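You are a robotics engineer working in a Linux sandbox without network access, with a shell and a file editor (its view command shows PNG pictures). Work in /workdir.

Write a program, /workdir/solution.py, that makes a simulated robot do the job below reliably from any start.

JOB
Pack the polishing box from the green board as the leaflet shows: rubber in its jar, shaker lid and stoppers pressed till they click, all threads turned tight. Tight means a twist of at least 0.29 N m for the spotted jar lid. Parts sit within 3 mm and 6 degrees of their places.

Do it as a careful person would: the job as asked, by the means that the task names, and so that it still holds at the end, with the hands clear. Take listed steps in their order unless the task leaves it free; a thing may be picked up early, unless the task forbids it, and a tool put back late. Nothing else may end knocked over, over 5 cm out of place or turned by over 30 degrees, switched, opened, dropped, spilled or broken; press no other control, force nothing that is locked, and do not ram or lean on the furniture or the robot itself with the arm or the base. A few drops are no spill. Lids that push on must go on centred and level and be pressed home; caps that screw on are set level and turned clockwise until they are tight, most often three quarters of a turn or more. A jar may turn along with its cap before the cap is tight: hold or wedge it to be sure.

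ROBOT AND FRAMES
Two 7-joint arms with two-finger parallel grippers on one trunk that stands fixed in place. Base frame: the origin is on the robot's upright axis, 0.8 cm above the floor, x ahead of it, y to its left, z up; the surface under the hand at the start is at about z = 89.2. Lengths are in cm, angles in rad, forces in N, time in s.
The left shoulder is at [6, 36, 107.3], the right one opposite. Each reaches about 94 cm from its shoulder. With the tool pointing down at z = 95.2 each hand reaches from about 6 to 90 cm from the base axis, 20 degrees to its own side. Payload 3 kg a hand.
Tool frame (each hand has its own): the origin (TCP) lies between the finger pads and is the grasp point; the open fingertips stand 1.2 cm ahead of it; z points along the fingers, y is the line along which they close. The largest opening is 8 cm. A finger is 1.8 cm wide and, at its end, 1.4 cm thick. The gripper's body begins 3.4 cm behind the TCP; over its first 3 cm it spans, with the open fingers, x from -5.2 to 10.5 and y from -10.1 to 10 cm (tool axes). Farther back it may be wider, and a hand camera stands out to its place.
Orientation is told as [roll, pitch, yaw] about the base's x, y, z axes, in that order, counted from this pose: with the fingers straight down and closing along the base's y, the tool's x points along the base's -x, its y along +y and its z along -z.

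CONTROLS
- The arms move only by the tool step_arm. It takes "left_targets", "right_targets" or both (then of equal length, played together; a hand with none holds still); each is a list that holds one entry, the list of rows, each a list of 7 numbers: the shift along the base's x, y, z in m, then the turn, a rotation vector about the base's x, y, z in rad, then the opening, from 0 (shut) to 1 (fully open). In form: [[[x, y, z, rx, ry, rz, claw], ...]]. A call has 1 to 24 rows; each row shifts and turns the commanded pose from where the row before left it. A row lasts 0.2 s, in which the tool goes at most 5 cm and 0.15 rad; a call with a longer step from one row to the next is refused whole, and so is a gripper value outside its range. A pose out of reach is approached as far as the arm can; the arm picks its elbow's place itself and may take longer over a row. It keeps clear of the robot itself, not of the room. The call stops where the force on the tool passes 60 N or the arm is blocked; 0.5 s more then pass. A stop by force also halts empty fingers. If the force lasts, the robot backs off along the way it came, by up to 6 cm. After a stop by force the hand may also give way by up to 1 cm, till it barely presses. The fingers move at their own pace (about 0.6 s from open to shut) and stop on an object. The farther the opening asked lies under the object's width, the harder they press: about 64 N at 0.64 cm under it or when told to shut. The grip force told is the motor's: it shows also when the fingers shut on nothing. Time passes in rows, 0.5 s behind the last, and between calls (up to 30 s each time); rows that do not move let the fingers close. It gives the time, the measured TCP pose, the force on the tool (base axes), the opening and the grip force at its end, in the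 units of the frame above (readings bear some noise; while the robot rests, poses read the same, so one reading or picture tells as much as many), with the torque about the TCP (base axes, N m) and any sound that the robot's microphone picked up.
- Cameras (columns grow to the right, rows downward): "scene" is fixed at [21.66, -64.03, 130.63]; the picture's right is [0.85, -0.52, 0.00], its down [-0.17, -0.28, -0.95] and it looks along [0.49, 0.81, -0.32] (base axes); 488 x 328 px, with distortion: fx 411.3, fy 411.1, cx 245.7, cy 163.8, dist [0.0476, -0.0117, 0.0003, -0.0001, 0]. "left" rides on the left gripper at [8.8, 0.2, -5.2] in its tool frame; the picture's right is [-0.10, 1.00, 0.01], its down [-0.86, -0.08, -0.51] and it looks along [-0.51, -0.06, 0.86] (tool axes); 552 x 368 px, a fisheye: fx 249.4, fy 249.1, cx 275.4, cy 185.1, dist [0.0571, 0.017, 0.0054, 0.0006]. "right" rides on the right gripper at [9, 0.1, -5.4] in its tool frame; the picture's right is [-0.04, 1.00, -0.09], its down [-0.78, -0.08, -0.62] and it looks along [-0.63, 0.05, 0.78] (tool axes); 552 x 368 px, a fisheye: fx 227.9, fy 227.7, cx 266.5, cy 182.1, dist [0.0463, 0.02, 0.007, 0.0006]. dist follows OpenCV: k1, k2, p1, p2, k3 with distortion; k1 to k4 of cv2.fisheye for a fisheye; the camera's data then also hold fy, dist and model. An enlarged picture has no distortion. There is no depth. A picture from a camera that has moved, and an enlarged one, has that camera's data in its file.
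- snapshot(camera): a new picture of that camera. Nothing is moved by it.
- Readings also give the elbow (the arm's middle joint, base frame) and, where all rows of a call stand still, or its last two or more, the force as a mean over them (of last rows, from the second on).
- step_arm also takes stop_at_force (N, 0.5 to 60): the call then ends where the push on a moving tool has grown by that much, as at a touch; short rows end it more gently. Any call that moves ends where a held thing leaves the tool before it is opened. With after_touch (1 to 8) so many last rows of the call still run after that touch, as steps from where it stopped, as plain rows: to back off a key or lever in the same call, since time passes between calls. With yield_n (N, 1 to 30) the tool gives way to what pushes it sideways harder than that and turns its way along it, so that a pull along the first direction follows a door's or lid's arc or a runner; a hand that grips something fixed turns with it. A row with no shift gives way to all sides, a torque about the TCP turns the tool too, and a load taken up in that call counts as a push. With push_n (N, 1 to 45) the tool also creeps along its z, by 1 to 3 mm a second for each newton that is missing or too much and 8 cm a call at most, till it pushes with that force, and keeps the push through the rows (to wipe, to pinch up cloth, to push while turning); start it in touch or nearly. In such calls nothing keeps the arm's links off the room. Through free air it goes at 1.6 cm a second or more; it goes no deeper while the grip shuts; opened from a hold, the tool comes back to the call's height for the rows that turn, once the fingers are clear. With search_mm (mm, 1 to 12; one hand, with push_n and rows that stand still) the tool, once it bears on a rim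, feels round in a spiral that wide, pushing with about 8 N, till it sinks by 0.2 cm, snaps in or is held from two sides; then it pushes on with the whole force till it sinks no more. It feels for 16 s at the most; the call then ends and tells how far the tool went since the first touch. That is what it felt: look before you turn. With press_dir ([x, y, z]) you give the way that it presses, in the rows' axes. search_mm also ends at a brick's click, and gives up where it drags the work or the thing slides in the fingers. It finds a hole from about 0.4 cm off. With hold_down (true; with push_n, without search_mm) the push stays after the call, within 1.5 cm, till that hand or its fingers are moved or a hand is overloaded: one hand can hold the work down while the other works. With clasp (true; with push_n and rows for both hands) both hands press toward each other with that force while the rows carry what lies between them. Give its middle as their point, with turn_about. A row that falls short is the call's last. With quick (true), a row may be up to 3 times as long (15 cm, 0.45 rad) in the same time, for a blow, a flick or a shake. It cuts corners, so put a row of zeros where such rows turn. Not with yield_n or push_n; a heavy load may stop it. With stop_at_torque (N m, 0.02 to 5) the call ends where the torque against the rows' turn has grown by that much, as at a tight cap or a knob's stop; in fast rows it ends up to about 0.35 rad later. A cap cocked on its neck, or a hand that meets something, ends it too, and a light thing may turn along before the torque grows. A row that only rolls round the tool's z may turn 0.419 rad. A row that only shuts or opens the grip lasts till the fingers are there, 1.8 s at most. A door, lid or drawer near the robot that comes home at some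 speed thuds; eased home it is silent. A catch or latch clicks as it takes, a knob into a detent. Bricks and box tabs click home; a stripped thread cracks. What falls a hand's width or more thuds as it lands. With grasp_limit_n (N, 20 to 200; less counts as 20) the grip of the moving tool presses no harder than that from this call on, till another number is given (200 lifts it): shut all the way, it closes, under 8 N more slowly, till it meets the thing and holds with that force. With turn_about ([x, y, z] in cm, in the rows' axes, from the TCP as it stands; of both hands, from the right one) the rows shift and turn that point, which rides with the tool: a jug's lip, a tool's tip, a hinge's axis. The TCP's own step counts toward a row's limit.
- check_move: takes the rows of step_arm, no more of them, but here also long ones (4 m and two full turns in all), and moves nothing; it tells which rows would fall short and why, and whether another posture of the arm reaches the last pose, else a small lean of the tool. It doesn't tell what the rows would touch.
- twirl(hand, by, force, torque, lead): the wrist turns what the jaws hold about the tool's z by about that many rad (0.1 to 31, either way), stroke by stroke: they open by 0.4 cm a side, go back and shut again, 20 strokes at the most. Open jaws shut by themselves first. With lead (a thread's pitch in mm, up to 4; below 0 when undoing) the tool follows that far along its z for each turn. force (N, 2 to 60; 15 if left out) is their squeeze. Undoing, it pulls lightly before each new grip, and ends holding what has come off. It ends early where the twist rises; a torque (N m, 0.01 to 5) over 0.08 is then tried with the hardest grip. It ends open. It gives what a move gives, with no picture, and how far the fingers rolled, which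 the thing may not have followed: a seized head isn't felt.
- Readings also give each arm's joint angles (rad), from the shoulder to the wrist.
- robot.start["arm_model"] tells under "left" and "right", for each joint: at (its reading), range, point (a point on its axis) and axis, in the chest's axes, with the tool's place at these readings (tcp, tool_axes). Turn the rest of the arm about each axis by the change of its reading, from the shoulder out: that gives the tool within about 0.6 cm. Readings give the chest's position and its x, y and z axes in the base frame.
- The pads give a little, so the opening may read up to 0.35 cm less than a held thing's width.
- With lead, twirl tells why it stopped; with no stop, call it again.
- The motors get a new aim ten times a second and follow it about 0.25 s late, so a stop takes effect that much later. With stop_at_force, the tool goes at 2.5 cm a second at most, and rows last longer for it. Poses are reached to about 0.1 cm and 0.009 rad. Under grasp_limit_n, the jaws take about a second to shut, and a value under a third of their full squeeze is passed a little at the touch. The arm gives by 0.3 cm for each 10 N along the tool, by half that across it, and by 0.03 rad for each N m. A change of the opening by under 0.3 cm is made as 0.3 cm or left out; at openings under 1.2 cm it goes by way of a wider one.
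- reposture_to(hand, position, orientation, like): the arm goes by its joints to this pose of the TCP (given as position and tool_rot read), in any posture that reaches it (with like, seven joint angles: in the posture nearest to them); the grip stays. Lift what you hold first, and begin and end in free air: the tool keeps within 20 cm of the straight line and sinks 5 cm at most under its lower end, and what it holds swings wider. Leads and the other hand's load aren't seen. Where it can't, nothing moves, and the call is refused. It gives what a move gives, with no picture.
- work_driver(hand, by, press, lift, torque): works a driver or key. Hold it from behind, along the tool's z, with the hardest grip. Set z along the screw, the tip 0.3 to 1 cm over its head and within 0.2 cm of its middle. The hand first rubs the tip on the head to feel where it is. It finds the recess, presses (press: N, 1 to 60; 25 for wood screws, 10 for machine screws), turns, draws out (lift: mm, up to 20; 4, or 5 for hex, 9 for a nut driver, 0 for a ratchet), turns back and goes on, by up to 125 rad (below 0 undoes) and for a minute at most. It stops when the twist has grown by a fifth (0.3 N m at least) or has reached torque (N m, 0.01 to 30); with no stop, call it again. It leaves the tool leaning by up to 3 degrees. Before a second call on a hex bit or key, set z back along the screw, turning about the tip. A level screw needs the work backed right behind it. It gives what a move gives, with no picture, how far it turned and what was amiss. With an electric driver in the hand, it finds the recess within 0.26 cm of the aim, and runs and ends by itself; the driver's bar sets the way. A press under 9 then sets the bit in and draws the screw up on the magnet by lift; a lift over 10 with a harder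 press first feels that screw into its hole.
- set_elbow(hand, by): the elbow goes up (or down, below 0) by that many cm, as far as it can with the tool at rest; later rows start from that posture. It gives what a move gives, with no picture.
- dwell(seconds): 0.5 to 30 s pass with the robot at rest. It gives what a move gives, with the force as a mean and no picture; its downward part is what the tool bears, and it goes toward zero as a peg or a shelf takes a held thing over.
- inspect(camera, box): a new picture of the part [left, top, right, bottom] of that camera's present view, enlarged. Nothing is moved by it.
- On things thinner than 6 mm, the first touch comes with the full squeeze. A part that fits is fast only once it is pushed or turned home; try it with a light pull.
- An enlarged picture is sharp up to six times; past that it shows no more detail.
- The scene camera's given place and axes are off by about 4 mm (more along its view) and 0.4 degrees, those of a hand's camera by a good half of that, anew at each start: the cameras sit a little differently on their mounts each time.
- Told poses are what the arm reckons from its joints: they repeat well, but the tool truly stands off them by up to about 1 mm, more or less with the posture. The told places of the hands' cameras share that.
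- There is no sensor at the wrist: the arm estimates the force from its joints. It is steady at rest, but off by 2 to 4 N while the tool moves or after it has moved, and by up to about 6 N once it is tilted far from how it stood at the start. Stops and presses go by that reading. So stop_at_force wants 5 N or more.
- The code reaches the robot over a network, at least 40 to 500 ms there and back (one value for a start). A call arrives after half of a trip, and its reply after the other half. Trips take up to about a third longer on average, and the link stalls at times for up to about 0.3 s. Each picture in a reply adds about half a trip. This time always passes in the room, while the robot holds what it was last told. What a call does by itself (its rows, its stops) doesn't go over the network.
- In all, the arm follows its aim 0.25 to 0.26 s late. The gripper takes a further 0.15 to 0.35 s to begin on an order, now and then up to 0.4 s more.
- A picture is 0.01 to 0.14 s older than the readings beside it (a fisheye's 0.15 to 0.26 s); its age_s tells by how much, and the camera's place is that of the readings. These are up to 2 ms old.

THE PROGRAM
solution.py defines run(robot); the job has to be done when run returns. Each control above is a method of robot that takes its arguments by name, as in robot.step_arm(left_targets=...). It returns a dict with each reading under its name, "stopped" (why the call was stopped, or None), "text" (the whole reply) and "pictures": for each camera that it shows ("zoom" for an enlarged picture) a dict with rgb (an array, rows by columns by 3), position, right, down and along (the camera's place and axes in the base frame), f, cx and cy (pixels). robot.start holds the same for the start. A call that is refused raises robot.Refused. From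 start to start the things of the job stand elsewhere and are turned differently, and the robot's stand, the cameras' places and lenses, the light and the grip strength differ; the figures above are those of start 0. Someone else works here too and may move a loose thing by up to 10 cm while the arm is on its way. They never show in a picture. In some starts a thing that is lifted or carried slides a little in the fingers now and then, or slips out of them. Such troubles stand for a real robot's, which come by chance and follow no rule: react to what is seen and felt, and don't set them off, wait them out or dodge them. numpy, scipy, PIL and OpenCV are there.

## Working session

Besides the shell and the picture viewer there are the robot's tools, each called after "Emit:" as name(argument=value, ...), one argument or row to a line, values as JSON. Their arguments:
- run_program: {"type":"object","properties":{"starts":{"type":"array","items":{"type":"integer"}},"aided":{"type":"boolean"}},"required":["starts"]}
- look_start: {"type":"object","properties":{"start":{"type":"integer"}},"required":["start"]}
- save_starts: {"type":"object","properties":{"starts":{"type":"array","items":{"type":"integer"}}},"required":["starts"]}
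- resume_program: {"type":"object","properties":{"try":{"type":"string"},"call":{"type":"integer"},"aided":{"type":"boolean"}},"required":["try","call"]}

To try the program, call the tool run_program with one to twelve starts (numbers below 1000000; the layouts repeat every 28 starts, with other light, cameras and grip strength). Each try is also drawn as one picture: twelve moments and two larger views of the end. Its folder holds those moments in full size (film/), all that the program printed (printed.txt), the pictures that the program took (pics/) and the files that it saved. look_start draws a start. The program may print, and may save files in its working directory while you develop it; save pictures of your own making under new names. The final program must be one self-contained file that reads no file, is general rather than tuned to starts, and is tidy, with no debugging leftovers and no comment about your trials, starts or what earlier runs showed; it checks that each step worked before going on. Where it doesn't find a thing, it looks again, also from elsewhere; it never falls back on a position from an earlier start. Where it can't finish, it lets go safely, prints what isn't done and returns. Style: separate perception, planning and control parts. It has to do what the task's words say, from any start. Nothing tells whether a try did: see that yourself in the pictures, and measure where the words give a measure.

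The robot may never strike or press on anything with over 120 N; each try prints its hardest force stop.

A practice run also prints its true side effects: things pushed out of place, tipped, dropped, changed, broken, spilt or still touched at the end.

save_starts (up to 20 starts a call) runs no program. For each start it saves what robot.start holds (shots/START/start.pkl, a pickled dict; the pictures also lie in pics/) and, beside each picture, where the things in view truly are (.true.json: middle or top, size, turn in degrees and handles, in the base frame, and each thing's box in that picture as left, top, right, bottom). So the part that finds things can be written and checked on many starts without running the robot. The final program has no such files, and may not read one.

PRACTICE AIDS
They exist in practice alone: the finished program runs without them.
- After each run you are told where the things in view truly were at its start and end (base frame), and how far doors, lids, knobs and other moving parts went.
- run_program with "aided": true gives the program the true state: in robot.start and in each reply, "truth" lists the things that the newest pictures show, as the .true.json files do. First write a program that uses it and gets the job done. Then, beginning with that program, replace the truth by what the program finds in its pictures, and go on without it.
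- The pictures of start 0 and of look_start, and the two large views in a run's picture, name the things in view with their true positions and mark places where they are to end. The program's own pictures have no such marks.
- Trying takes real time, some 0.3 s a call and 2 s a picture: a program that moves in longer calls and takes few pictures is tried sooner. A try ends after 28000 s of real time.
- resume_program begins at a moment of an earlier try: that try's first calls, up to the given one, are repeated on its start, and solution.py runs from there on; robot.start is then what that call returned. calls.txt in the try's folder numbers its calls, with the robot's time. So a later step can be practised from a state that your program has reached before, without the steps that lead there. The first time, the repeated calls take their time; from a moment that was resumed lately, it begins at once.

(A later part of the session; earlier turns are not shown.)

```bash
cd /workdir && wc -l src/* && cat src/00_head* src/10_geometry* src/20_shapes* src/24_hand* src/25_kit*
```

```text
    17 src/00_head.py
   101 src/10_geometry.py
   181 src/20_shapes.py
    46 src/24_hand.py
   212 src/25_kit.py
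    86 src/28_scene.py
   132 src/30_view.py
   136 src/35_box.py
   301 src/40_parts.py
    35 src/45_clutter.py
   104 src/50_arm.py
    70 src/55_relief.py
   320 src/58_plan.py
    75 src/60_route.py
   229 src/70_hand.py
   113 src/72_lookout.py
   185 src/74_handler.py
   118 src/76_finish.py
    90 src/78_job.py
  2551 total
"""Packs the polishing box in the order that its leaflet shows.

The file has five parts: geometry, the shapes of the kit, perception, planning and control.
Lengths are in cm, angles in rad, forces in N.
"""
import itertools
import re
from contextlib import suppress
from dataclasses import dataclass, replace
from functools import cache, cached_property

import cv2
import numpy as np
from scipy import ndimage, optimize
from scipy.spatial import KDTree
from scipy.spatial.transform import Rotation


# ======================================================================================
# Geometry
# ======================================================================================

X, Y, Z = np.eye(3)


def norm(v):
    return np.sqrt(np.einsum("...i,...i", v, v))


def unit(v):
    v = np.asarray(v, float)
    return v / np.maximum(norm(v), 1e-9)[..., None]


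def turn(rotvec):
    return cv2.Rodrigues(np.asarray(rotvec, float))[0]


def rotvec_of(matrix):
    return Rotation.from_matrix(matrix).as_rotvec()


def wrap(angle):
    return (angle + np.pi) % (2 * np.pi) - np.pi


def heading_of(v):
    return np.arctan2(v[..., 1], v[..., 0])


def level(angle):
    """The horizontal unit vector with this heading."""
    return np.stack([np.cos(angle), np.sin(angle), np.zeros_like(angle, float)], -1)


def angle_between(a, b):
    return np.arccos(np.clip(np.sum(unit(a) * unit(b), -1), -1, 1))


def shortest_turn(a, b):
    """The smallest rotation that takes direction a to direction b."""
    axis = np.cross(a, b)
    if norm(axis) < 1e-8:
        axis = np.cross(a, X if abs(a[0]) < 0.9 else Y)
    return turn(unit(axis) * angle_between(a, b))


def steps(low, high, spacing):
    """Evenly spread values from low to high, at most spacing apart."""
    return np.linspace(low, high, int(np.ceil(abs(high - low) / spacing - 1e-9)) + 1)


def grid(*axes):
    return np.stack(np.meshgrid(*axes, indexing="ij"), -1).reshape(-1, len(axes)).astype(float)


def disc(radius):
    """A round kernel with this radius in cells."""
    span = np.arange(-int(radius + 0.4), int(radius + 0.4) + 1)
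    return (np.hypot(*np.meshgrid(span, span)) <= radius + 0.4).astype(np.uint8)


class Pose:
    """A rigid frame: its origin p and its axes, the columns of R."""

    def __init__(self, p=(0, 0, 0), R=None):
        self.p = np.array(p, float)
        self.R = np.eye(3) if R is None else np.array(R, float)

    def __mul__(self, other):
        return Pose(self.p + self.R @ other.p, self.R @ other.R)

    @property
    def axis(self):
        return self.R[:, 2]

    def inverse(self):
        return Pose(-self.R.T @ self.p, self.R.T)

    def apply(self, points):
        return np.asarray(points) @ self.R.T + self.p

    def local(self, points):
        return (np.asarray(points) - self.p) @ self.R

    def shifted(self, shift):
        return Pose(self.p + shift, self.R)

    def turned(self, matrix, about=None):
        about = self.p if about is None else about
        return Pose(about + matrix @ (self.p - about), matrix @ self.R)

    def is_near(self, other, distance, angle):
        return norm(other.p - self.p) <= distance and norm(rotvec_of(other.R @ self.R.T)) <= angle

    def toward(self, other, share):
        return Pose(self.p + share * (other.p - self.p), turn(share * rotvec_of(other.R @ self.R.T)) @ self.R)


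# ======================================================================================
# Shapes
# ======================================================================================

class Shape:
    """A solid in its own frame.

    skin, normals and paints sample its surface; outline(eye) gives the points and tangents
    of the edges seen from there; contains(points) tells which points lie inside.
    """

    def hides(self, points, eye):
        """Which of the points this solid hides from the eye."""
        rays = unit(eye - points)
        middle = -np.sum(points * rays, -1)
        half = np.sqrt(np.maximum(self.reach ** 2 - np.sum(points ** 2, -1) + middle ** 2, 0))
        near, far = np.maximum(middle - half, 0.12), np.minimum(middle + half, norm(eye - points))
        hidden = far > near
        if hidden.any():
            depths = near[hidden, None] + (far - near)[hidden, None] * (np.arange(24) / 23) ** 1.5
            hidden[hidden] = self.contains(points[hidden, None] + depths[..., None] * rays[hidden, None]).any(1)
        return hidden

    def lift(self, axes):
        """How far the origin lies above the lowest point when the solid has these axes."""
        return -(self.skin @ axes[2]).min()

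    @cached_property
    def dabs(self):
        """An even choice of some two hundred painted points of the skin."""
        painted = np.flatnonzero(self.paints != "")
        return painted[(np.arange(200) * 0.618034 % 1 * len(painted)).astype(int)]


class Lathe(Shape):
    """A solid of revolution about z, with its origin at half its height.

    The profile runs from the middle of the foot to the middle of the top. Each row gives a
    radius, a height, the paint of the stretch that ends there, and whether that ring shows
    as a line.
    """

    def __init__(self, profile, height=None):
        rz = np.array([row[:2] for row in profile], float)
        self.height, self.radius = height or rz[:, 1].max(), rz[:, 0].max()
        self.symmetries = np.array([turn(angle * Z) for angle in np.radians(np.arange(0, 360, 10))])
        self.rz = rz = rz - [0, self.height / 2]
        self.reach = norm(rz).max()
        self.lined = np.array([len(row) > 3 for row in profile])
        self.slopes = unit(np.diff(rz, axis=0)[:, ::-1] * [1, -1])
        skin, normals, paints = [], [], []
        for a, b, slope, row in zip(rz, rz[1:], self.slopes, profile[1:]):
            for share in steps(0, 1, min(0.16 / norm(b - a), 0.5))[1:]:
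                r, z = a + share * (b - a)
                ring = level(steps(0, 2 * np.pi, 0.16 / max(r, 0.1))[1:])
                skin.append(r * ring + z * Z)
                normals.append(slope[0] * ring + slope[1] * Z)
                paints += [row[2] if share < 1 else ""] * len(ring)
        self.skin, self.normals, self.paints = np.vstack(skin), np.vstack(normals), np.array(paints)
        section = np.zeros((int(self.height * 50) + 9, int(self.radius * 50) + 5), np.uint8)
        cv2.fillPoly(section, [np.round((rz + [0, self.height / 2]) * 50 + [0, 4]).astype(np.int32)], 1)
        self.section = cv2.erode(section, np.ones((5, 5))).astype(bool)

    def aligned(self, axes, like):
        """Of the axes that give the same solid as these, those nearest to like."""
        return shortest_turn(like[:, 2], axes[:, 2]) @ like

    def contains(self, points):
        rows, columns = self.section.shape
        r = np.minimum(np.hypot(points[..., 0], points[..., 1]) * 50 + 0.5, columns - 1)
        z = np.clip((points[..., 2] + self.height / 2) * 50 + 4.5, 0, rows - 1)
        return self.section[z.astype(int), r.astype(int)]

    @cache
    def rings(self, spacing):
        """Points round every ring of the profile: the ring's number, the point and its tangent."""
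        angles = [steps(0, 2 * np.pi, spacing / r)[1:] for r in self.rz[1:-1, 0]]
        ring, angles = np.repeat(np.arange(len(angles)) + 1, list(map(len, angles))), np.concatenate(angles)
        return ring, self.rz[ring, :1] * level(angles) + self.rz[ring, 1:] * Z, level(angles + np.pi / 2)

    @cache
    def flanks(self, spacing):
        """Points along every stretch of the profile: the stretch's number, the point and its tangent."""
        lines = [line_points(a, b, spacing) for a, b in zip(self.rz, self.rz[1:])]
        return np.repeat(np.arange(len(lines)), [len(line) for line, _ in lines]), *joined(lines)

    def outline(self, eye, spacing):
        swing = self.slopes[:, 0] * np.hypot(eye[0], eye[1])
        bias = self.slopes[:, 1] * eye[2] - np.sum(self.slopes * self.rz[:-1], 1)
        ring, points, tangents = self.rings(spacing)
        cosines = tangents @ level(heading_of(eye) + np.pi / 2)
        before, after = (swing[k] * cosines + bias[k] > 0 for k in (ring - 1, ring))
        shown = np.where(self.lined[ring], before | after, before ^ after)
        edges = [(points[shown], tangents[shown])]
        grazed = (abs(bias) < abs(swing))[self.flanks(spacing)[0]]
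        stretch, *flank = (values[grazed] for values in self.flanks(spacing))
        for side in (-1, 1):
            radial = level(heading_of(eye) + side * np.arccos(-bias[stretch] / swing[stretch]))
            edges.append([rz[:, :1] * radial + rz[:, 1:] * Z for rz in flank])
        points, tangents = joined(edges)
        seen = ~self.hides(points, eye)
        return points[seen], tangents[seen]


class Brick(Shape):
    """A cuboid with bevelled edges."""

    def __init__(self, size, bevel=0.0, paint=""):
        self.half, self.bevel = np.array(size) / 2, bevel
        self.height, self.radius, self.reach = size[2], norm(self.half[:2]), norm(self.half)
        self.symmetries = Rotation.create_group("D4" if size[0] == size[1] else "D2").as_matrix()
        skin, normals, paints = [], [], []
        for k, side in itertools.product(range(3), (-1, 1)):
            face = grid(*[[side * h] if i == k else steps(bevel - h, h - bevel, 0.16)
                          for i, h in enumerate(self.half)])
            skin.append(face)
            normals.append(np.tile(side * np.eye(3)[k], (len(face), 1)))
            paints += [paint] * len(face)
        self.skin, self.normals, self.paints = np.vstack(skin), np.vstack(normals), np.array(paints)

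    def aligned(self, axes, like):
        return max(axes @ self.symmetries, key=lambda other: np.sum(other * like))

    def contains(self, points):
        return (abs(points) < self.half - self.bevel / 2).all(-1)

    def outline(self, eye, spacing):
        corners = np.vstack([grid(*[(-h, h) for h in self.half - self.bevel * (1 - e)]) for e in np.eye(3)])
        seen = (corners - eye) @ shortest_turn(Z, -eye)
        rim = corners[cv2.convexHull((1000 * seen[:, :2] / seen[:, 2:]).astype(np.float32), returnPoints=False)[:, 0]]
        return polygon_points(rim, spacing)


class Easel(Shape):
    """A leaning sheet with its stand, with its origin in the middle of the sheet."""

    def __init__(self, width, setback, height, depth):
        self.half, self.back = np.array([width, setback, height]) / 2, depth - setback / 2
        self.reach = norm(self.half + (depth - setback) * Y)
        self.corners = self.half * [[-1, -1, -1], [1, -1, -1], [1, 1, 1], [-1, 1, 1]]
        self.skin = grid(steps(-width / 2, width / 2, 0.2), steps(-setback / 2, self.back, 0.2), [0])
        self.skin[:, 2] = np.minimum(self.skin[:, 1] / self.half[1], 1) * self.half[2]

    def contains(self, points):
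        x, y, z = np.moveaxis(points / self.half, -1, 0)
        return (abs(x) < 1.02) & (points[..., 1] < self.back) & (z < np.minimum(y, 1) + 0.05) & (z > -1)


def line_points(a, b, spacing):
    """Points along a straight edge, and their tangents."""
    a, b = np.asarray(a, float), np.asarray(b, float)
    count = int(norm(b - a) / spacing + 0.5)
    return a + ((np.arange(count) + 0.5) / max(count, 1))[:, None] * (b - a), np.tile(unit(b - a), (count, 1))


def polygon_points(corners, spacing):
    return joined(line_points(a, b, spacing) for a, b in zip(corners, np.roll(corners, 1, 0)))


def joined(edges):
    points, tangents = zip(*edges)
    return np.vstack(points), np.vstack(tangents)


def loop_points(centre, size, spacing):
    """Points and tangents round a level circle (one size) or rectangle (two sizes)."""
    if len(size) == 1:
        angles = steps(0, 2 * np.pi, 2 * spacing / size[0])[1:]
        return centre + size[0] / 2 * level(angles), level(angles + np.pi / 2)
    corners = centre + np.array([[1, 1, 0], [-1, 1, 0], [-1, -1, 0], [1, -1, 0]]) * [size[0] / 2, size[1] / 2, 0]
    return polygon_points(corners, spacing)


def crosses_box(points, eye, low, high):
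    """Which of the sight lines from the eye to the points pass through the box."""
    rays = points - eye
    rays = np.where(abs(rays) < 1e-9, 1e-9, rays)
    a, b = (np.asarray(low) - eye) / rays, (np.asarray(high) - eye) / rays
    return np.maximum(np.minimum(a, b).max(-1), 0) < np.minimum(np.maximum(a, b).min(-1), 1)


# The hand, as boxes in the tool's frame, and the forearm, as balls: how far each lies behind
# the wrist and toward the robot's middle, and its radius.

HANDS = ("left", "right")
DOWN = np.diag([-1.0, 1.0, -1.0])
TIP = 1.2
WIDEST = 8.0
TOUCH = 6.0
PAD_MIDDLE, PAD_HALF = 0.35, (0.9, 1.0, 0.85)
PALM = ((-2.1, -10.3, -6.0), (2.1, 10.3, -3.4))
HAND_BOXES = [
    PALM,
    ((-2.7, -10.3, -8.0), (2.7, 10.3, -6.0)),
    ((-3.2, -10.4, -11.5), (3.2, 10.4, -8.0)),
    ((-3.6, -9.0, -15.0), (3.6, 9.0, -11.5)),
    ((-4.4, -3.5, -24.0), (4.4, 3.5, -10.5)),
    ((-5.3, -2.5, -8.2), (-2.7, 2.5, -4.3)),
    ((2.7, -0.8, -9.8), (7.5, 0.8, -6.5)),
    ((7.3, -1.7, -8.3), (11.0, 1.7, -4.7)),
]
FOREARM = [(0, 0, 5), (0, 4, 5), (0, 8, 5), (5, 8, 4.2), (10, 7, 3.8), (15, 4.5, 4.3), (20, 1, 5.5), (27, 0, 5.5)]


def finger_boxes(opening):
    """Pad, slant and root of both fingers."""
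    boxes = []
    for half, inner, outer, back, front in ((0.9, 0, 1.4, -0.5, TIP), (1.0, 0.8, 2.1, -1.4, -0.5),
                                            (1.05, 1.2, 2.65, -3.4, -1.4)):
        for side in (-1, 1):
            near, far = sorted((side * (opening / 2 + inner), side * (opening / 2 + outer)))
            boxes.append(((-half, near, back), (half, far, front)))
    return boxes


def cloud_of(boxes, spacing):
    """Points on the faces of the boxes."""
    clouds = []
    for low, high in boxes:
        points = grid(*[steps(a, b, spacing) for a, b in zip(low, high)])
        clouds.append(points[(np.isclose(points, low) | np.isclose(points, high)).any(1)])
    return np.vstack(clouds)


FINGER_CLOUD = np.vstack([cloud_of([box], 0.3 if box[1][2] > 0 else 0.55) for box in finger_boxes(0)[1::2]])
BODY_CLOUD = np.vstack([cloud_of([box], 0.8 if box[1][2] > -7 else 1.5) for box in HAND_BOXES])


# The box and the board. Places are given in the box's frame: the origin lies under its
# middle on the board, x runs along the row of bottles toward the brush, y from the front
# to that row. The board's frame is the box's as it stands at first.

BOARD_HEIGHT = 91.0
TABLE, DECK, CRUISE = -1.2, 4.6, 13.0
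BOX_SIZE = (24.2, 16.6, 5.0)
BAIZE_SIZE = (56.4, 24.4)
LEAFLET = Easel(42.0, 15.1, 26.5, 19.3)


@dataclass(eq=False)
class Level:
    """A level circle (one size) or rectangle (two sizes) at some height, sunk below rim if a hole."""
    centre: tuple
    size: tuple
    height: float
    rim: float = DECK

    def covers(self, places):
        if len(self.size) == 1:
            return norm(places - self.centre) < self.size[0] / 2
        return (abs(places - self.centre) < np.divide(self.size, 2)).all(-1)

    def edge(self, height, spacing):
        return loop_points(np.array([*self.centre, height]), self.size, spacing)


BOARD, BAIZE = Level((0.0, 0.2), (58.0, 26.0), 0.0, TABLE), Level((0.0, 0.2), BAIZE_SIZE, 0.0, 0.0)
RACKS = [Level((19.5, -8.8), (12.0, 3.2), 1.4, 0.0), Level((-25.5, -8.8), (3.6, 3.6), 2.6, 0.0)]
WALLS, INSET = Level((0.0, 0.0), BOX_SIZE[:2], BOX_SIZE[2], 0.0), Level((0.0, 0.0), (22.6, 15.0), DECK, BOX_SIZE[2])
TERRACES = [BOARD, BAIZE, *RACKS, WALLS, INSET]
RACK_HOLES = [Level((x, -8.8), (1.2,), 0.4, 1.4) for x in (15.5, 19.5, 23.5)] + [Level((-25.5, -8.8), (1.05,), 0.1, 2.6)]
POCKETS = {
    "polish bottle": Level((-7.8, 4.4), (4.76,), 1.2),
    "spirit bottle": Level((-0.5, 4.4), (4.16,), 1.2),
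    "oil bottle": Level((6.2, 4.4), (3.56,), 1.2),
    "brush": Level((10.2, 4.8), (1.0,), 1.25),
    "shellac stick": Level((10.2, 0.4), (1.44, 1.44), 1.6),
    "jar": Level((-7.2, -3.8), (5.96,), 2.2),
    "shaker": Level((-0.3, -4.2), (3.66,), 2.6),
    "cork block": Level((7.2, -4.4), (6.76, 2.76), 2.4),
}
HOLES = [*RACK_HOLES, *POCKETS.values()]
OF_BOX = {WALLS, INSET, *POCKETS.values()}


# The loose parts. A part's own z points up when it is packed. Paints are ranges of hue
# (degrees), saturation and brightness.

LINE = True
PAINTS = {
    "amber": ((17, 38), (0.56, 1.0), (140, 255)),
    "black": ((0, 360), (0.0, 0.15), (15, 95)),
    "blue": ((205, 245), (0.45, 1.0), (50, 255)),
    "brass": ((20, 45), (0.5, 1.0), (35, 150)),
    "bristle": ((5, 38), (0.22, 0.48), (30, 85)),
    "brown": ((5, 26), (0.48, 0.8), (55, 185)),
    "cloth": ((-20, 40), (0.1, 0.5), (10, 56)),
    "cork": ((22, 40), (0.34, 0.55), (85, 240)),
    "cream": ((10, 80), (0.04, 0.3), (140, 255)),
    "frill": ((-10, 28), (0.22, 0.6), (70, 220)),
    "handle": ((5, 26), (0.6, 1.0), (55, 220)),
    "red": ((-32, 6), (0.45, 1.0), (70, 255)),
    "spotted": ((-32, 6), (0.35, 1.0), (70, 255)),
    "tin": ((0, 360), (0.0, 0.15), (62, 255)),
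    "yellow": ((28, 56), (0.5, 1.0), (55, 255)),
}


@dataclass
class Grasp:
    """The tool's pose in a part's frame, the width between the pads and how poor the hold is."""
    tool: Pose
    width: float
    cost: float


@dataclass
class Band:
    """A stretch of even width that the pads can close on, along y, with z as its length.

    span, and the heights that the pads' middle may take, count from the part's foot. The pads
    may also stand aside by the offsets; flat is the half width of a level face.
    """
    width: float
    span: tuple
    heights: tuple
    offsets: tuple = (0.0,)
    flat: float = 0.0
    cost: float = 0.0
    frame: Pose = None


class Kind:
    """One sort of part: its solid, what shows of it, how it can lie and how it can be held."""

    def __init__(self, name, shape, bands, tilts=(0, 90), look=None, clarity=0.65, squeeze=45, soft=False):
        self.name, self.shape, self.bands, self.look, self.clarity = name, shape, bands, look or shape, clarity
        self.squeeze, self.soft = squeeze, soft
        self.rests = [turn(np.radians(tilt) * X) for tilt in tilts]

    @property
    def safe_rests(self):
        """The ways in which the part may be put down: lying, or upright if it is not slender."""
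        stands = self.shape.height < 6 * self.shape.radius
        return [rest for rest in self.rests if abs(rest[2, 2]) < 0.1 or (stands and rest[2, 2] > 0.9)]

    @cached_property
    def grasps(self):
        grasps, skin = [], self.shape.skin[::5]
        for band in self.bands:
            frame = band.frame or Pose(-self.shape.height / 2 * Z)
            face = grid(steps(-band.flat, band.flat, 0.1), [0], steps(*band.span, 0.05))
            boxes = np.array(HAND_BOXES + finger_boxes(band.width + 0.2)) + 0.07 * np.array([[-1], [1]])
            for height, offset, pitch in itertools.product(band.heights, band.offsets, np.radians(np.arange(-180, 180, 7.5))):
                axes = turn(pitch * Y) @ DOWN
                tool = Pose(height * Z + np.copysign(offset, pitch) * X - PAD_MIDDLE * axes[:, 2], axes)
                touched = face[(abs(tool.local(face) - PAD_MIDDLE * Z) < PAD_HALF).all(1)]
                contact = min(norm(np.ptp(touched, axis=0)), 1.7) if len(touched) else 0
                points = (frame * tool).local(skin)[:, None]
                if contact > 0.5 and not ((points > boxes[:, 0]) & (points < boxes[:, 1])).all(-1).any():
                    grasps.append(Grasp(frame * tool, band.width, band.cost + 0.8 / contact + 0.4 * offset))
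        return grasps


def bottle(name, r, paint):
    return Kind(name, Lathe([(0, 0), (r - 0.17, 0, paint), (r, 0.17, paint), (r, 2.4, paint), (r, 6.0, ""),
                             (r, 6.4, paint), (0.95, 8.0, paint), (0.95, 8.5, paint), (1.03, 8.6, paint),
                             (1.03, 9.8, paint), (0.58, 9.8, paint, LINE), (0.58, 8.2, ""), (0, 8.2, "")]),
                [Band(2.06, (8.6, 9.8), (9.2, 9.45)), Band(2 * r, (0.2, 6.4), (3.5, 5.6, 6.2), cost=0.2),
                 Band(2 * r, (0.2, 6.4), (1.2,), cost=1.0)])


def lid(name, r, height, paint, side, top, heights, clarity):
    return Kind(name, Lathe([(0, 0), (r - 0.2, 0, paint, LINE), (r, 0, paint), (r, height - 0.1, side),
                             (r - 0.05, height, paint, LINE), (0, height, top)]),
                [Band(2 * r, (0, height), (*heights, *(height - h for h in heights)), (0.0, 0.45))],
                tilts=(0, 180, 90), clarity=clarity)


JAR = Kind("jar", Lathe([(0, 0), (2.9, 0, ""), (2.9, 3.6, ""), (2.5, 5.0, ""), (2.8, 5.35, ""), (2.5, 5.5, ""),
                         (2.5, 6.8, ""), (0, 6.8, "")]),
           [Band(5.0, (5.6, 6.8), (6.6, 6.9)), Band(5.8, (0.2, 3.6), (2.8,), cost=0.5)],
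           look=Lathe([(2.5, 5.3), (2.82, 5.3, "red"), (2.82, 5.4, "red"), (2.5, 5.5, "red"), (2.5, 5.25, "red"),
                       (2.6, 5.25, "")], height=6.8))
RUBBER = Kind("rubber", Lathe([(0, 0), (1.5, 0, ""), (1.65, 1.0, ""), (1.38, 2.8, ""), (1.38, 5.4, ""), (0, 5.4, "")]),
              [Band(2.76, (3.0, 5.4), (4.5, 4.8))],
              look=Lathe([(0, 0), (1.45, 0, "cloth"), (1.62, 0.3, "cloth"), (1.65, 1.2, "cloth"), (1.45, 2.4, "cloth"),
                          (1.0, 3.9, "cloth"), (1.55, 4.8, "frill"), (1.55, 5.1, "frill"), (0, 4.9, "frill")], height=5.4),
              clarity=0.37, squeeze=25, soft=True)
JAR_LID = lid("spotted jar lid", 2.8, 1.4, "red", "red", "spotted", (1.1, 1.3, 1.5), 0.6)
SHAKER = Kind("shaker", Lathe([(0, 0), (1.75, 0, "tin"), (1.75, 0.3, ""), (1.75, 3.4, "yellow"), (1.75, 3.7, "tin"),
                               (1.57, 3.7, "tin"), (1.57, 4.3, "tin"), (1.5, 4.4, "tin"), (0, 4.4, "tin")]),
              [Band(3.5, (0, 3.7), (3.4, 3.75))], squeeze=32)
SHAKER_LID = lid("shaker lid", 1.85, 1.1, "tin", "", "tin", (1.05, 1.25, 1.42), 0.7)
STICK = Kind("shellac stick", Brick((1.3, 1.3, 6.0), 0.05, "amber"),
             [Band(1.3, (0, 6), (5.0, 5.5, 5.9), (0.0, 0.45, 0.8), 0.65), Band(1.3, (0, 6), (3.5, 4.8, 6.0), (0.95,), 0.65),
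              Band(6.0, (-0.65, 0.65), (0.45, 0.95), flat=0.65, frame=Pose(R=turn(np.pi / 2 * X)))], tilts=(90, 0))
BLOCK = Kind("cork block", Brick((6.6, 2.6, 4.4), 0.2, "cork"),
             [Band(2.6, (0.2, 4.2), (3.5, 3.8, 4.1), (0.0, 2.0), 3.1),
              Band(6.6, (0.2, 4.2), (3.8, 4.15), (0.0, 0.3), 1.1, 0.4, Pose(-2.2 * Z, turn(np.pi / 2 * Z))),
              Band(4.4, (-1.1, 1.1), (0.3,), (0.0, 2.0), 3.1, 0.4, Pose(R=turn(np.pi / 2 * X)))])
BLOCK.rests.append(turn(np.pi / 2 * Y))
POLISH = bottle("polish bottle", 2.3, "brown")
SPIRIT = bottle("spirit bottle", 2.0, "blue")
OIL = bottle("oil bottle", 1.7, "cream")
STOPPER = Kind("stopper", Lathe([(0, 0), (0.43, 0, "cork"), (0.55, 0.15, "cork"), (0.55, 1.0, "cork", LINE),
                                 (1.05, 1.0, "black", LINE), (1.05, 2.08, "black"), (0.98, 2.2, "black", LINE),
                                 (0, 2.2, "black")]),
               [Band(2.1, (1.0, 2.15), (0.75, 1.1, 1.6, 2.05, 2.3), (0.0, 0.4))], tilts=(0, 180, 90, 60), clarity=0.6)
BRUSH = Kind("brush", Lathe([(0, 0), (0.42, 0, "handle"), (0.45, 3.8, "handle"), (0.65, 5.5, "handle"),
                             (0.65, 8.3, "handle"), (0.68, 8.35, ""), (0.68, 9.5, "brass"), (0.9, 10.7, "bristle"),
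                             (0.3, 12.4, "bristle"), (0, 12.4, "bristle")]),
             [Band(1.33, (5.5, 9.5), (6.6, 7.6, 8.4, 8.85), (0.0, 0.4, 0.8))])


@dataclass(eq=False)
class Step:
    """One step of the leaflet: a part goes into a pocket, or onto the part that stands there.

    foot is the height of the part's foot above the pocket's floor, depth how far it slides
    in, and short how far above its place it may be let go.
    """
    kind: Kind
    host: Kind = None
    foot: float = 0.0
    depth: float = None
    short: float = 0.0
    finish: str = None

    def __post_init__(self):
        self.pocket = POCKETS[(self.host or self.kind).name]
        self.depth = self.depth or DECK - self.pocket.height
        self.name = self.kind.name + (f" of the {self.host.name}" if self.kind is STOPPER else "")
        self.place = Pose([*self.pocket.centre, self.pocket.height + self.foot + self.kind.shape.height / 2])


STEPS = [
    [Step(JAR)],
    [Step(RUBBER, JAR, 0.33, 6.5, 3.4)],
    [Step(JAR_LID, JAR, 6.08, 0.72, finish="screw")],
    [Step(SHAKER)],
    [Step(SHAKER_LID, SHAKER, 3.85, 0.55, 0.15, "press")],
    [Step(STICK)],
    [Step(BLOCK)],
    [Step(kind) for kind in (POLISH, SPIRIT, OIL)],
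    [Step(STOPPER, kind, 9.0, 0.8, 0.25, "press") for kind in (POLISH, SPIRIT, OIL)],
    [Step(BRUSH)],
]
```

```bash
cd /workdir && cat src/28_scene* src/30_view* src/35_box*
```

```text
@dataclass(eq=False)
class Part:
    """A part, how often it was carried, and the tool poses at which that went wrong."""
    kind: Kind
    pose: Pose = None
    packed: bool = False
    carries: int = 0
    mishaps: tuple = ()


class Scene:
    """What is known of the table: the poses of board and box, the parts, and points on other things."""

    def __init__(self):
        self.board = self.box = Pose([60, 0, BOARD_HEIGHT], turn(-np.pi / 2 * Z))
        self.parts = [Part(kind) for kind in (SPIRIT, OIL, POLISH, JAR_LID, BLOCK, STICK, SHAKER, JAR, SHAKER_LID, BRUSH,
                                              RUBBER, STOPPER, STOPPER, STOPPER)]
        self.leaflet = None
        self.clutter = np.zeros((0, 3))

    def place_box(self, box):
        """Sets box and board and, till it is seen, keeps room for the leaflet behind them."""
        self.board = self.box = box
        self.leaflet = box * Pose([0, BAIZE_SIZE[1] / 2 + LEAFLET.half[1] + 4, TABLE + LEAFLET.half[2]])

    def place_part(self, part, pose):
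        """Notes where a part was found; what was taken for clutter there is that part."""
        part.pose = pose
        self.clutter = self.clutter[KDTree(pose.apply(part.kind.shape.skin)).query(self.clutter)[0] > 1.2]

    def trim_clutter(self, point):
        """Gives up a centimetre of the room that is kept above the clutter round this point."""
        self.clutter[norm(self.clutter - point) < 20] -= Z

    def shift(self, board, box):
        """Moves the board with the parts that lie on it, and the box with those that are in it."""
        for part in self.others():
            if self.covers(WALLS, part.pose.p):
                part.pose = box * self.box.inverse() * part.pose
            elif self.covers(BOARD, part.pose.p):
                part.pose = board * self.board.inverse() * part.pose
        self.board, self.box = board, box

    def is_seated(self, step, pose):
        """Whether a part at this pose sits where the step puts it; the rubber may lie anyhow in its jar."""
        place = self.box * step.place
        shift = place.local(pose.p)
        if step.kind.soft:
            return norm(shift) < 2
        tilt = angle_between(step.kind.shape.aligned(pose.R, place.R)[:, 2], Z)
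        return norm(shift[:2]) < 0.45 and -0.7 < shift[2] < 0.4 and tilt < 0.12

    def others(self, *left_out):
        return [part for part in self.parts if part.pose is not None and part not in left_out]

    def solids(self, *left_out):
        """The shapes and poses of the leaflet and the parts."""
        parts = [(part.kind.shape, part.pose) for part in self.others(*left_out)]
        return parts + [(LEAFLET, self.leaflet)] * (self.leaflet is not None)

    def frame(self, area):
        return self.box if area in OF_BOX else self.board

    def covers(self, area, points):
        return area.covers(self.frame(area).local(points)[..., :2])

    def ground(self, points):
        """The height of the table, board or box under each point."""
        places = [frame.local(points)[..., :2] for frame in (self.board, self.box)]
        heights = np.full(places[0].shape[:-1], TABLE)
        for area in TERRACES + HOLES:
            heights[area.covers(places[area in OF_BOX])] = area.height
        return self.board.p[2] + heights

    def hides(self, points, eye, *left_out):
        """Which points the board's fittings, the leaflet or an opaque part hide from the eye."""
        hidden = np.zeros(len(points), bool)
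        for area in (BOARD, *RACKS, WALLS):
            frame, centre, half = self.frame(area), np.array(area.centre), np.divide(area.size, 2)
            hidden |= crosses_box(frame.local(points), frame.local(eye), [*(centre - half), TABLE], [*(centre + half), area.height - 0.5])
        for shape, pose in self.solids(*left_out):
            if shape is not JAR.shape:
                hidden |= shape.hides(pose.local(points), pose.local(eye))
        return hidden

# ======================================================================================
# Perception
# ======================================================================================

CHANNELS = np.array([[0.4, 0.4, 0.2], [1.2, -1.2, 0], [0, 1.2, -1.2]], np.float32)


class View:
    """A picture with its camera, and the pose and opening of the hand that carries it."""

    def __init__(self, picture, hand=None, tool=None, opening=0.0, distance=42.0):
        self.rgb = np.ascontiguousarray(picture["rgb"])
        self.told = Pose(picture["position"], np.c_[picture["right"], picture["down"], picture["along"]])
        self.pose = self.told
        self.focal = np.array([picture["f"], picture.get("fy", picture["f"])])
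        self.centre = np.array([picture["cx"], picture["cy"]])
        self.size = np.array(self.rgb.shape[1::-1])
        self.model, self.dist = picture.get("model"), picture.get("dist")
        self.hand, self.tool, self.opening, self.scale = hand, tool, opening, picture["f"] / distance
        self.smooth = cv2.GaussianBlur(self.rgb.astype(np.float32), (0, 0), 0.7) @ CHANNELS.T
        self.maps = {}

    def project(self, points, pose=None):
        q = (pose or self.pose).local(points)
        if self.model == "fisheye":
            r = np.maximum(norm(q[..., :2]), 1e-9)
            angle = np.minimum(np.arctan2(r, q[..., 2]), 1.5)
            scale = angle * np.polyval([*self.dist[::-1], 1], angle ** 2) / r
        else:
            scale = 1 / np.maximum(q[..., 2], 0.1)
            if self.model:
                r2 = np.minimum((norm(q[..., :2]) * scale) ** 2, 2)
                scale = scale * (1 + self.dist[0] * r2 + self.dist[1] * r2 ** 2)
        return q[..., :2] * scale[..., None] * self.focal + self.centre

    def cast(self, pixels, heights):
        """The points at these heights that the pixels of an enlarged picture show."""
        rays = np.c_[(pixels - self.centre) / self.focal, np.ones(len(pixels))] @ self.pose.R.T
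        return self.pose.p + rays * ((heights - self.pose.p[2]) / rays[:, 2])[:, None]

    def scale_at(self, point):
        """Pixels per cm at this point."""
        return self.focal[0] / max(self.pose.local(point)[2], 1.0)

    def frames(self, points):
        pixels = self.project(points)
        return ((pixels > 3) & (pixels < self.size - 4)).all(-1)

    def stencil(self, points, width):
        """A mask of the pixels within about width cm of the points."""
        mask = np.zeros(self.rgb.shape[:2], np.uint8)
        columns, rows = np.round(self.project(points[self.frames(points)])).astype(int).T
        mask[rows, columns] = 1
        return cv2.dilate(mask, disc(width * self.scale + 0.5))

    def shows(self, points):
        """Which points lie inside the picture and are not behind the camera's own hand."""
        seen = self.frames(points)
        if self.tool is not None:
            low, high = np.array(finger_boxes(self.opening) + [PALM]).transpose(1, 0, 2)
            seen &= ~crosses_box(self.tool.local(points)[..., None, :], self.tool.local(self.pose.p),
                                 low - 0.12, high + 0.12).any(-1)
        return seen

    def snap(self, points, tangents, reach):
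        """Looks across each edge point for the nearest clear edge within reach pixels.

        Gives the pixels found, the edges' normals in the picture and weights from 0 to 1.
        """
        pixels = self.project(points)
        along = unit(self.project(points + 0.01 * tangents) - pixels)
        across = along[:, ::-1] * [1, -1]
        offsets = np.arange(-np.ceil(reach) - 2, np.ceil(reach) + 2.1, 0.5)
        spots = (pixels[:, None, None] + offsets[:, None, None] * across[:, None, None]
                 + np.arange(-3, 3.1, 1.5)[:, None] * along[:, None, None])
        profile = sample(self.smooth, spots).mean(2)
        contrast = norm(profile[:, 4:] - profile[:, :-4]) / (profile[..., 0].mean(1)[:, None] + 12)
        left, middle, right, offsets = contrast[:, :-2], contrast[:, 1:-1], contrast[:, 2:], offsets[3:-3]
        clear = middle ** 2 / (middle ** 2 + 0.07 ** 2) * ((middle >= left) & (middle > right))
        best = (clear * middle ** 0.2 * np.exp(-(offsets / reach) ** 2)).argmax(1)
        left, middle, right, clear = (a[np.arange(len(best)), best] for a in (left, middle, right, clear))
        fine = np.clip(0.25 * (left - right) / np.minimum(left - 2 * middle + right, -1e-6), -0.25, 0.25)
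        return pixels + (offsets[best] + fine)[:, None] * across, across, clear


def sample(image, pixels):
    """The image's values at these pixels, interpolated."""
    count = pixels.size // 2
    padded = np.zeros((count // 256 + 1, 256, 2), np.float32)
    padded.reshape(-1, 2)[:count] = pixels.reshape(-1, 2)
    values = cv2.remap(image, padded, None, cv2.INTER_LINEAR, borderMode=cv2.BORDER_REPLICATE)
    return values.reshape(-1, *image.shape[2:])[:count].reshape(*pixels.shape[:-1], *image.shape[2:])


def edge_map(view, slack):
    """For eight directions, how clear an edge runs within slack pixels of each pixel."""
    slack = int(np.clip(round(slack), 1, 16))
    if ("edges", slack) not in view.maps:
        image = cv2.GaussianBlur(view.smooth, (0, 0), 0.5 + 0.1 * slack)
        light = cv2.blur(image[..., 0], (9, 9)) + 12
        dx, dy = (cv2.Sobel(image, -1, *order, scale=0.25 + 0.012 * slack) for order in ((1, 0), (0, 1)))
        xx, yy, xy = (np.sum(a * b, -1) / light ** 2 for a, b in ((dx, dx), (dy, dy), (dx, dy)))
        layers = []
        for angle in np.arange(8) * np.pi / 4:
            aligned = np.maximum((xx - yy) * np.float32(np.cos(angle)) + 2 * xy * np.float32(np.sin(angle)), 0)
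            layer = aligned ** 3 / ((xx + yy) ** 2 + 1e-12) / (xx + yy + 0.07 ** 2)
            layers.append(cv2.GaussianBlur(cv2.dilate((255 * layer).astype(np.uint8), disc(slack - 1)), (0, 0), 0.5 * slack))
        view.maps["edges", slack] = np.stack(layers)
    return view.maps["edges", slack]


def edge_votes(view, points, tangents, shifts, slack):
    """How well the edges show in the view for each shift of them, allowing slack cm."""
    layers = edge_map(view, slack * view.scale_at(points.mean(0)))
    along = view.project(points + 0.01 * tangents) - view.project(points)
    layer = np.round(heading_of(along) * 8 / np.pi + 4).astype(int) % 8
    pixels = np.round(view.project(points + shifts[:, None])).astype(int)
    inside = ((pixels >= 0) & (pixels < view.size)).all(-1)
    pixels = pixels * inside[..., None]
    return np.where(inside, layers[layer, pixels[..., 1], pixels[..., 0]], 70).mean(1) / 255


def edge_equations(view, points, tangents, reach):
    """For each edge point: how the picture's edge moves with the point, the misfit in pixels,
    and a weight that fades for faint and for distant edges."""
    found, across, clear = view.snap(points, tangents, reach)
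    pixels = view.project(points)
    slopes = np.stack([np.sum((view.project(points + 0.01 * e) - pixels) * across, -1) / 0.01 for e in np.eye(3)], -1)
    misfit = np.sum((found - pixels) * across, -1)
    return slopes, misfit, clear / (1 + (2 * misfit / reach) ** 2) ** 2


def pocket_edges(names, spacing):
    return joined(POCKETS[name].edge(DECK, spacing) for name in names)


def find_baize(views, height):
    """The rough pose of the green board in wide pictures, or None."""
    cells = grid(np.arange(10, 130), np.arange(-90, 90), [height])
    votes = []
    for view in views:
        red, green, blue = np.log(cv2.GaussianBlur(view.rgb, (0, 0), 1).astype(np.float32) + 8).transpose(2, 0, 1)
        greenness = np.clip((green - 0.6 * red - 0.4 * blue - 0.08) / 0.08, 0, 1) * (green > red) * (green > blue)
        votes.append(sample(greenness, view.project(cells)) * view.shows(cells))
    votes = np.sqrt(np.mean(votes, 0)).reshape(120, 180).astype(np.float32)
    best, found = 0.25, None
    for yaw in np.radians(np.arange(-180, 0, 2)):
        local = abs(grid(np.arange(-36, 37), np.arange(-36, 37), [0]) @ turn(yaw * Z))[:, :2]
        baize = (local < np.array(BAIZE_SIZE) / 2).all(1)
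        free = baize & (local > np.array(BOX_SIZE[:2]) / 2).any(1)
        border = ~baize & (local < np.array(BAIZE_SIZE) / 2 + 4).all(1)
        match = cv2.filter2D(votes, -1, (free / free.sum() - border / free.sum()).reshape(73, 73))
        if match.max() > best:
            best, found = match.max(), Pose(cells[match.argmax()], turn(yaw * Z))
    return found


def board_edges(spacing):
    return joined([area.edge(area.height, spacing) for area in RACKS] + [hole.edge(hole.rim, spacing) for hole in RACK_HOLES]
                  + [area.edge(0, 3 * spacing) for area in (BOARD, BAIZE)])


def search_drawing(guess, points, tangents, view, shifts, yaws):
    """Of these shifts and turns of a set of edges, the pose at which the view shows them best."""
    poses = [guess.turned(turn(yaw * Z)) for yaw in np.radians(yaws)]
    votes = np.array([edge_votes(view, pose.apply(points), tangents @ pose.R.T, shifts, 0.3) for pose in poses])
    which, shift = np.unravel_index(votes.argmax(), votes.shape)
    return poses[which].shifted(shifts[shift])


def find_box(view, guess):
    """The empty box's pose from its pockets in one picture, searched near the guess, or None."""
    sight = guess.apply(DECK * Z) - view.pose.p
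    places = grid(steps(-5, 5, 0.4), steps(-5, 5, 0.4), [0])
    shifts = np.vstack([places + rise * sight / sight[2] for rise in (-2, -0.7, 0.7, 2)])
    box = search_drawing(guess, *pocket_edges(POCKETS, 1.2), view, shifts, np.r_[-12:13:2, 168:193:2])
    box, match = fit_drawing(box, *pocket_edges(POCKETS, 0.3), [view], (10, 10, 8, 6, 4, 3, 2), 5.0)
    return box if match > 0.5 else None


def fit_drawing(pose, points, tangents, views, reaches, rise, hidden=None):
    """Fits place and heading of a level set of edges, whose height may be off by about rise.

    Gives the pose and the share of the edges that were found.
    """
    start, match = pose, 0.0
    stiffness = np.array([0.01, 0.01, (3 / rise) ** 2, 1.0])
    seen = [view.shows(pose.apply(points)) for view in views]
    if hidden:
        seen = [shown & ~hidden(pose.apply(points), view.pose.p) for view, shown in zip(views, seen)]
    if np.sum(seen) < 25:
        return pose, match
    for reach in reaches:
        rows, misfits, weights = [], [], []
        for view, shown in zip(views, seen):
            placed = pose.apply(points[shown])
            slopes, misfit, weight = edge_equations(view, placed, tangents[shown] @ pose.R.T, reach)
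            rows.append(np.c_[slopes, np.cross(placed - pose.p, slopes)[:, 2]])
            misfits.append(misfit)
            weights.append(weight)
        rows, misfits, weights = np.vstack(rows), np.concatenate(misfits), np.concatenate(weights)
        change = np.linalg.solve(rows.T * weights @ rows + np.diag(stiffness),
                                 rows.T @ (weights * misfits) + stiffness * np.r_[start.p - pose.p, 0])
        pose, match = pose.turned(turn(change[3] * Z)).shifted(change[:3]), weights.mean()
    return pose, match


def box_edges(scene, spacing):
    """The box's rim and those of its empty pockets."""
    empty = set(POCKETS) - {part.kind.name for part in scene.parts if part.packed}
    return joined([WALLS.edge(WALLS.height, 2.5 * spacing), INSET.edge(INSET.rim, 2.5 * spacing)]
                  + [POCKETS[name].edge(DECK, spacing) for name in sorted(empty)])


def fit_frame(scene, guess, edges, view):
    """The pose of box or board, with these edges, within a few mm of the guess; and the match."""
    return fit_drawing(guess, *edges, [view], 1.2 + np.geomspace(0.4, 0.06, 6) * view.scale, 0.005, scene.hides)


def track_frame(scene, last, edges, view):
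    """The pose of box or board, which may have been pushed some way since it was last seen; or None."""
    seen = ~scene.hides(last.apply(edges[0]), view.pose.p)
    shifts = grid(steps(-4, 4, 0.25), steps(-4, 4, 0.25), [0])
    guess = search_drawing(last, *(values[seen][::3] for values in edges), view, shifts, np.arange(-8, 9))
    pose, match = max((fit_frame(scene, start, edges, view) for start in (last, guess)), key=lambda fit: fit[1])
    return pose if match > 0.45 else None


def find_leaflet(views, pose):
    """The pose of the leaflet, searched near this one, or None."""
    points, tangents = polygon_points(LEAFLET.corners, 0.5)
    shifts = grid(steps(-8, 8, 0.3), steps(-4, 4, 0.3), [0]) @ pose.R.T
    inward = -unit(points)
    votes = np.zeros(len(shifts))
    for view in views:
        seen = view.shows(pose.apply(points))
        inner, outer = (sample(view.smooth[..., 0], view.project(pose.apply((points + step * inward)[seen]) + shifts[:, None]))
                        for step in (0.5, -0.5))
        votes += np.log((inner + 10) / (outer + 10)).clip(0, 0.8).sum(1)
    pose, match = fit_drawing(pose.shifted(shifts[votes.argmax()]), points, tangents, views, (8, 6, 4, 3), 0.1)
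    return pose if match > 0.25 else None


def calibrate(views, box):
    """Finds how a hand's camera truly sits, from its views of the box, whose height is known.

    Gives the camera's offset from its told pose, and the box's pose.
    """
    points, tangents = pocket_edges(POCKETS, 0.25)
    sightings = []
    for view in views:
        pose, match = fit_drawing(box, points, tangents, [view], (22, 22, 16, 12, 8, 6, 4, 3, 2), 5.0)
        if match > 0.5:
            seen = view.shows(pose.apply(points))
            sightings.append((view, points[seen], *view.snap(pose.apply(points[seen]), tangents[seen] @ pose.R.T, 2)))

    def unpack(x):
        return Pose(x[:3], turn(x[3:6])), box.turned(turn(x[8] * Z)).shifted([x[6], x[7], 0])

    def misfits(x):
        offset, pose = unpack(x)
        return np.concatenate([clear * np.sum((view.project(pose.apply(local), view.told * offset) - found) * across, -1)
                               for view, local, found, across, clear in sightings] + [x / spread])

    spread = np.array([0.3, 0.3, 0.3, 0.006, 0.006, 0.006, 2, 2, 0.1])
    return unpack(optimize.least_squares(misfits, np.zeros(9), x_scale=spread, loss="soft_l1").x)
```

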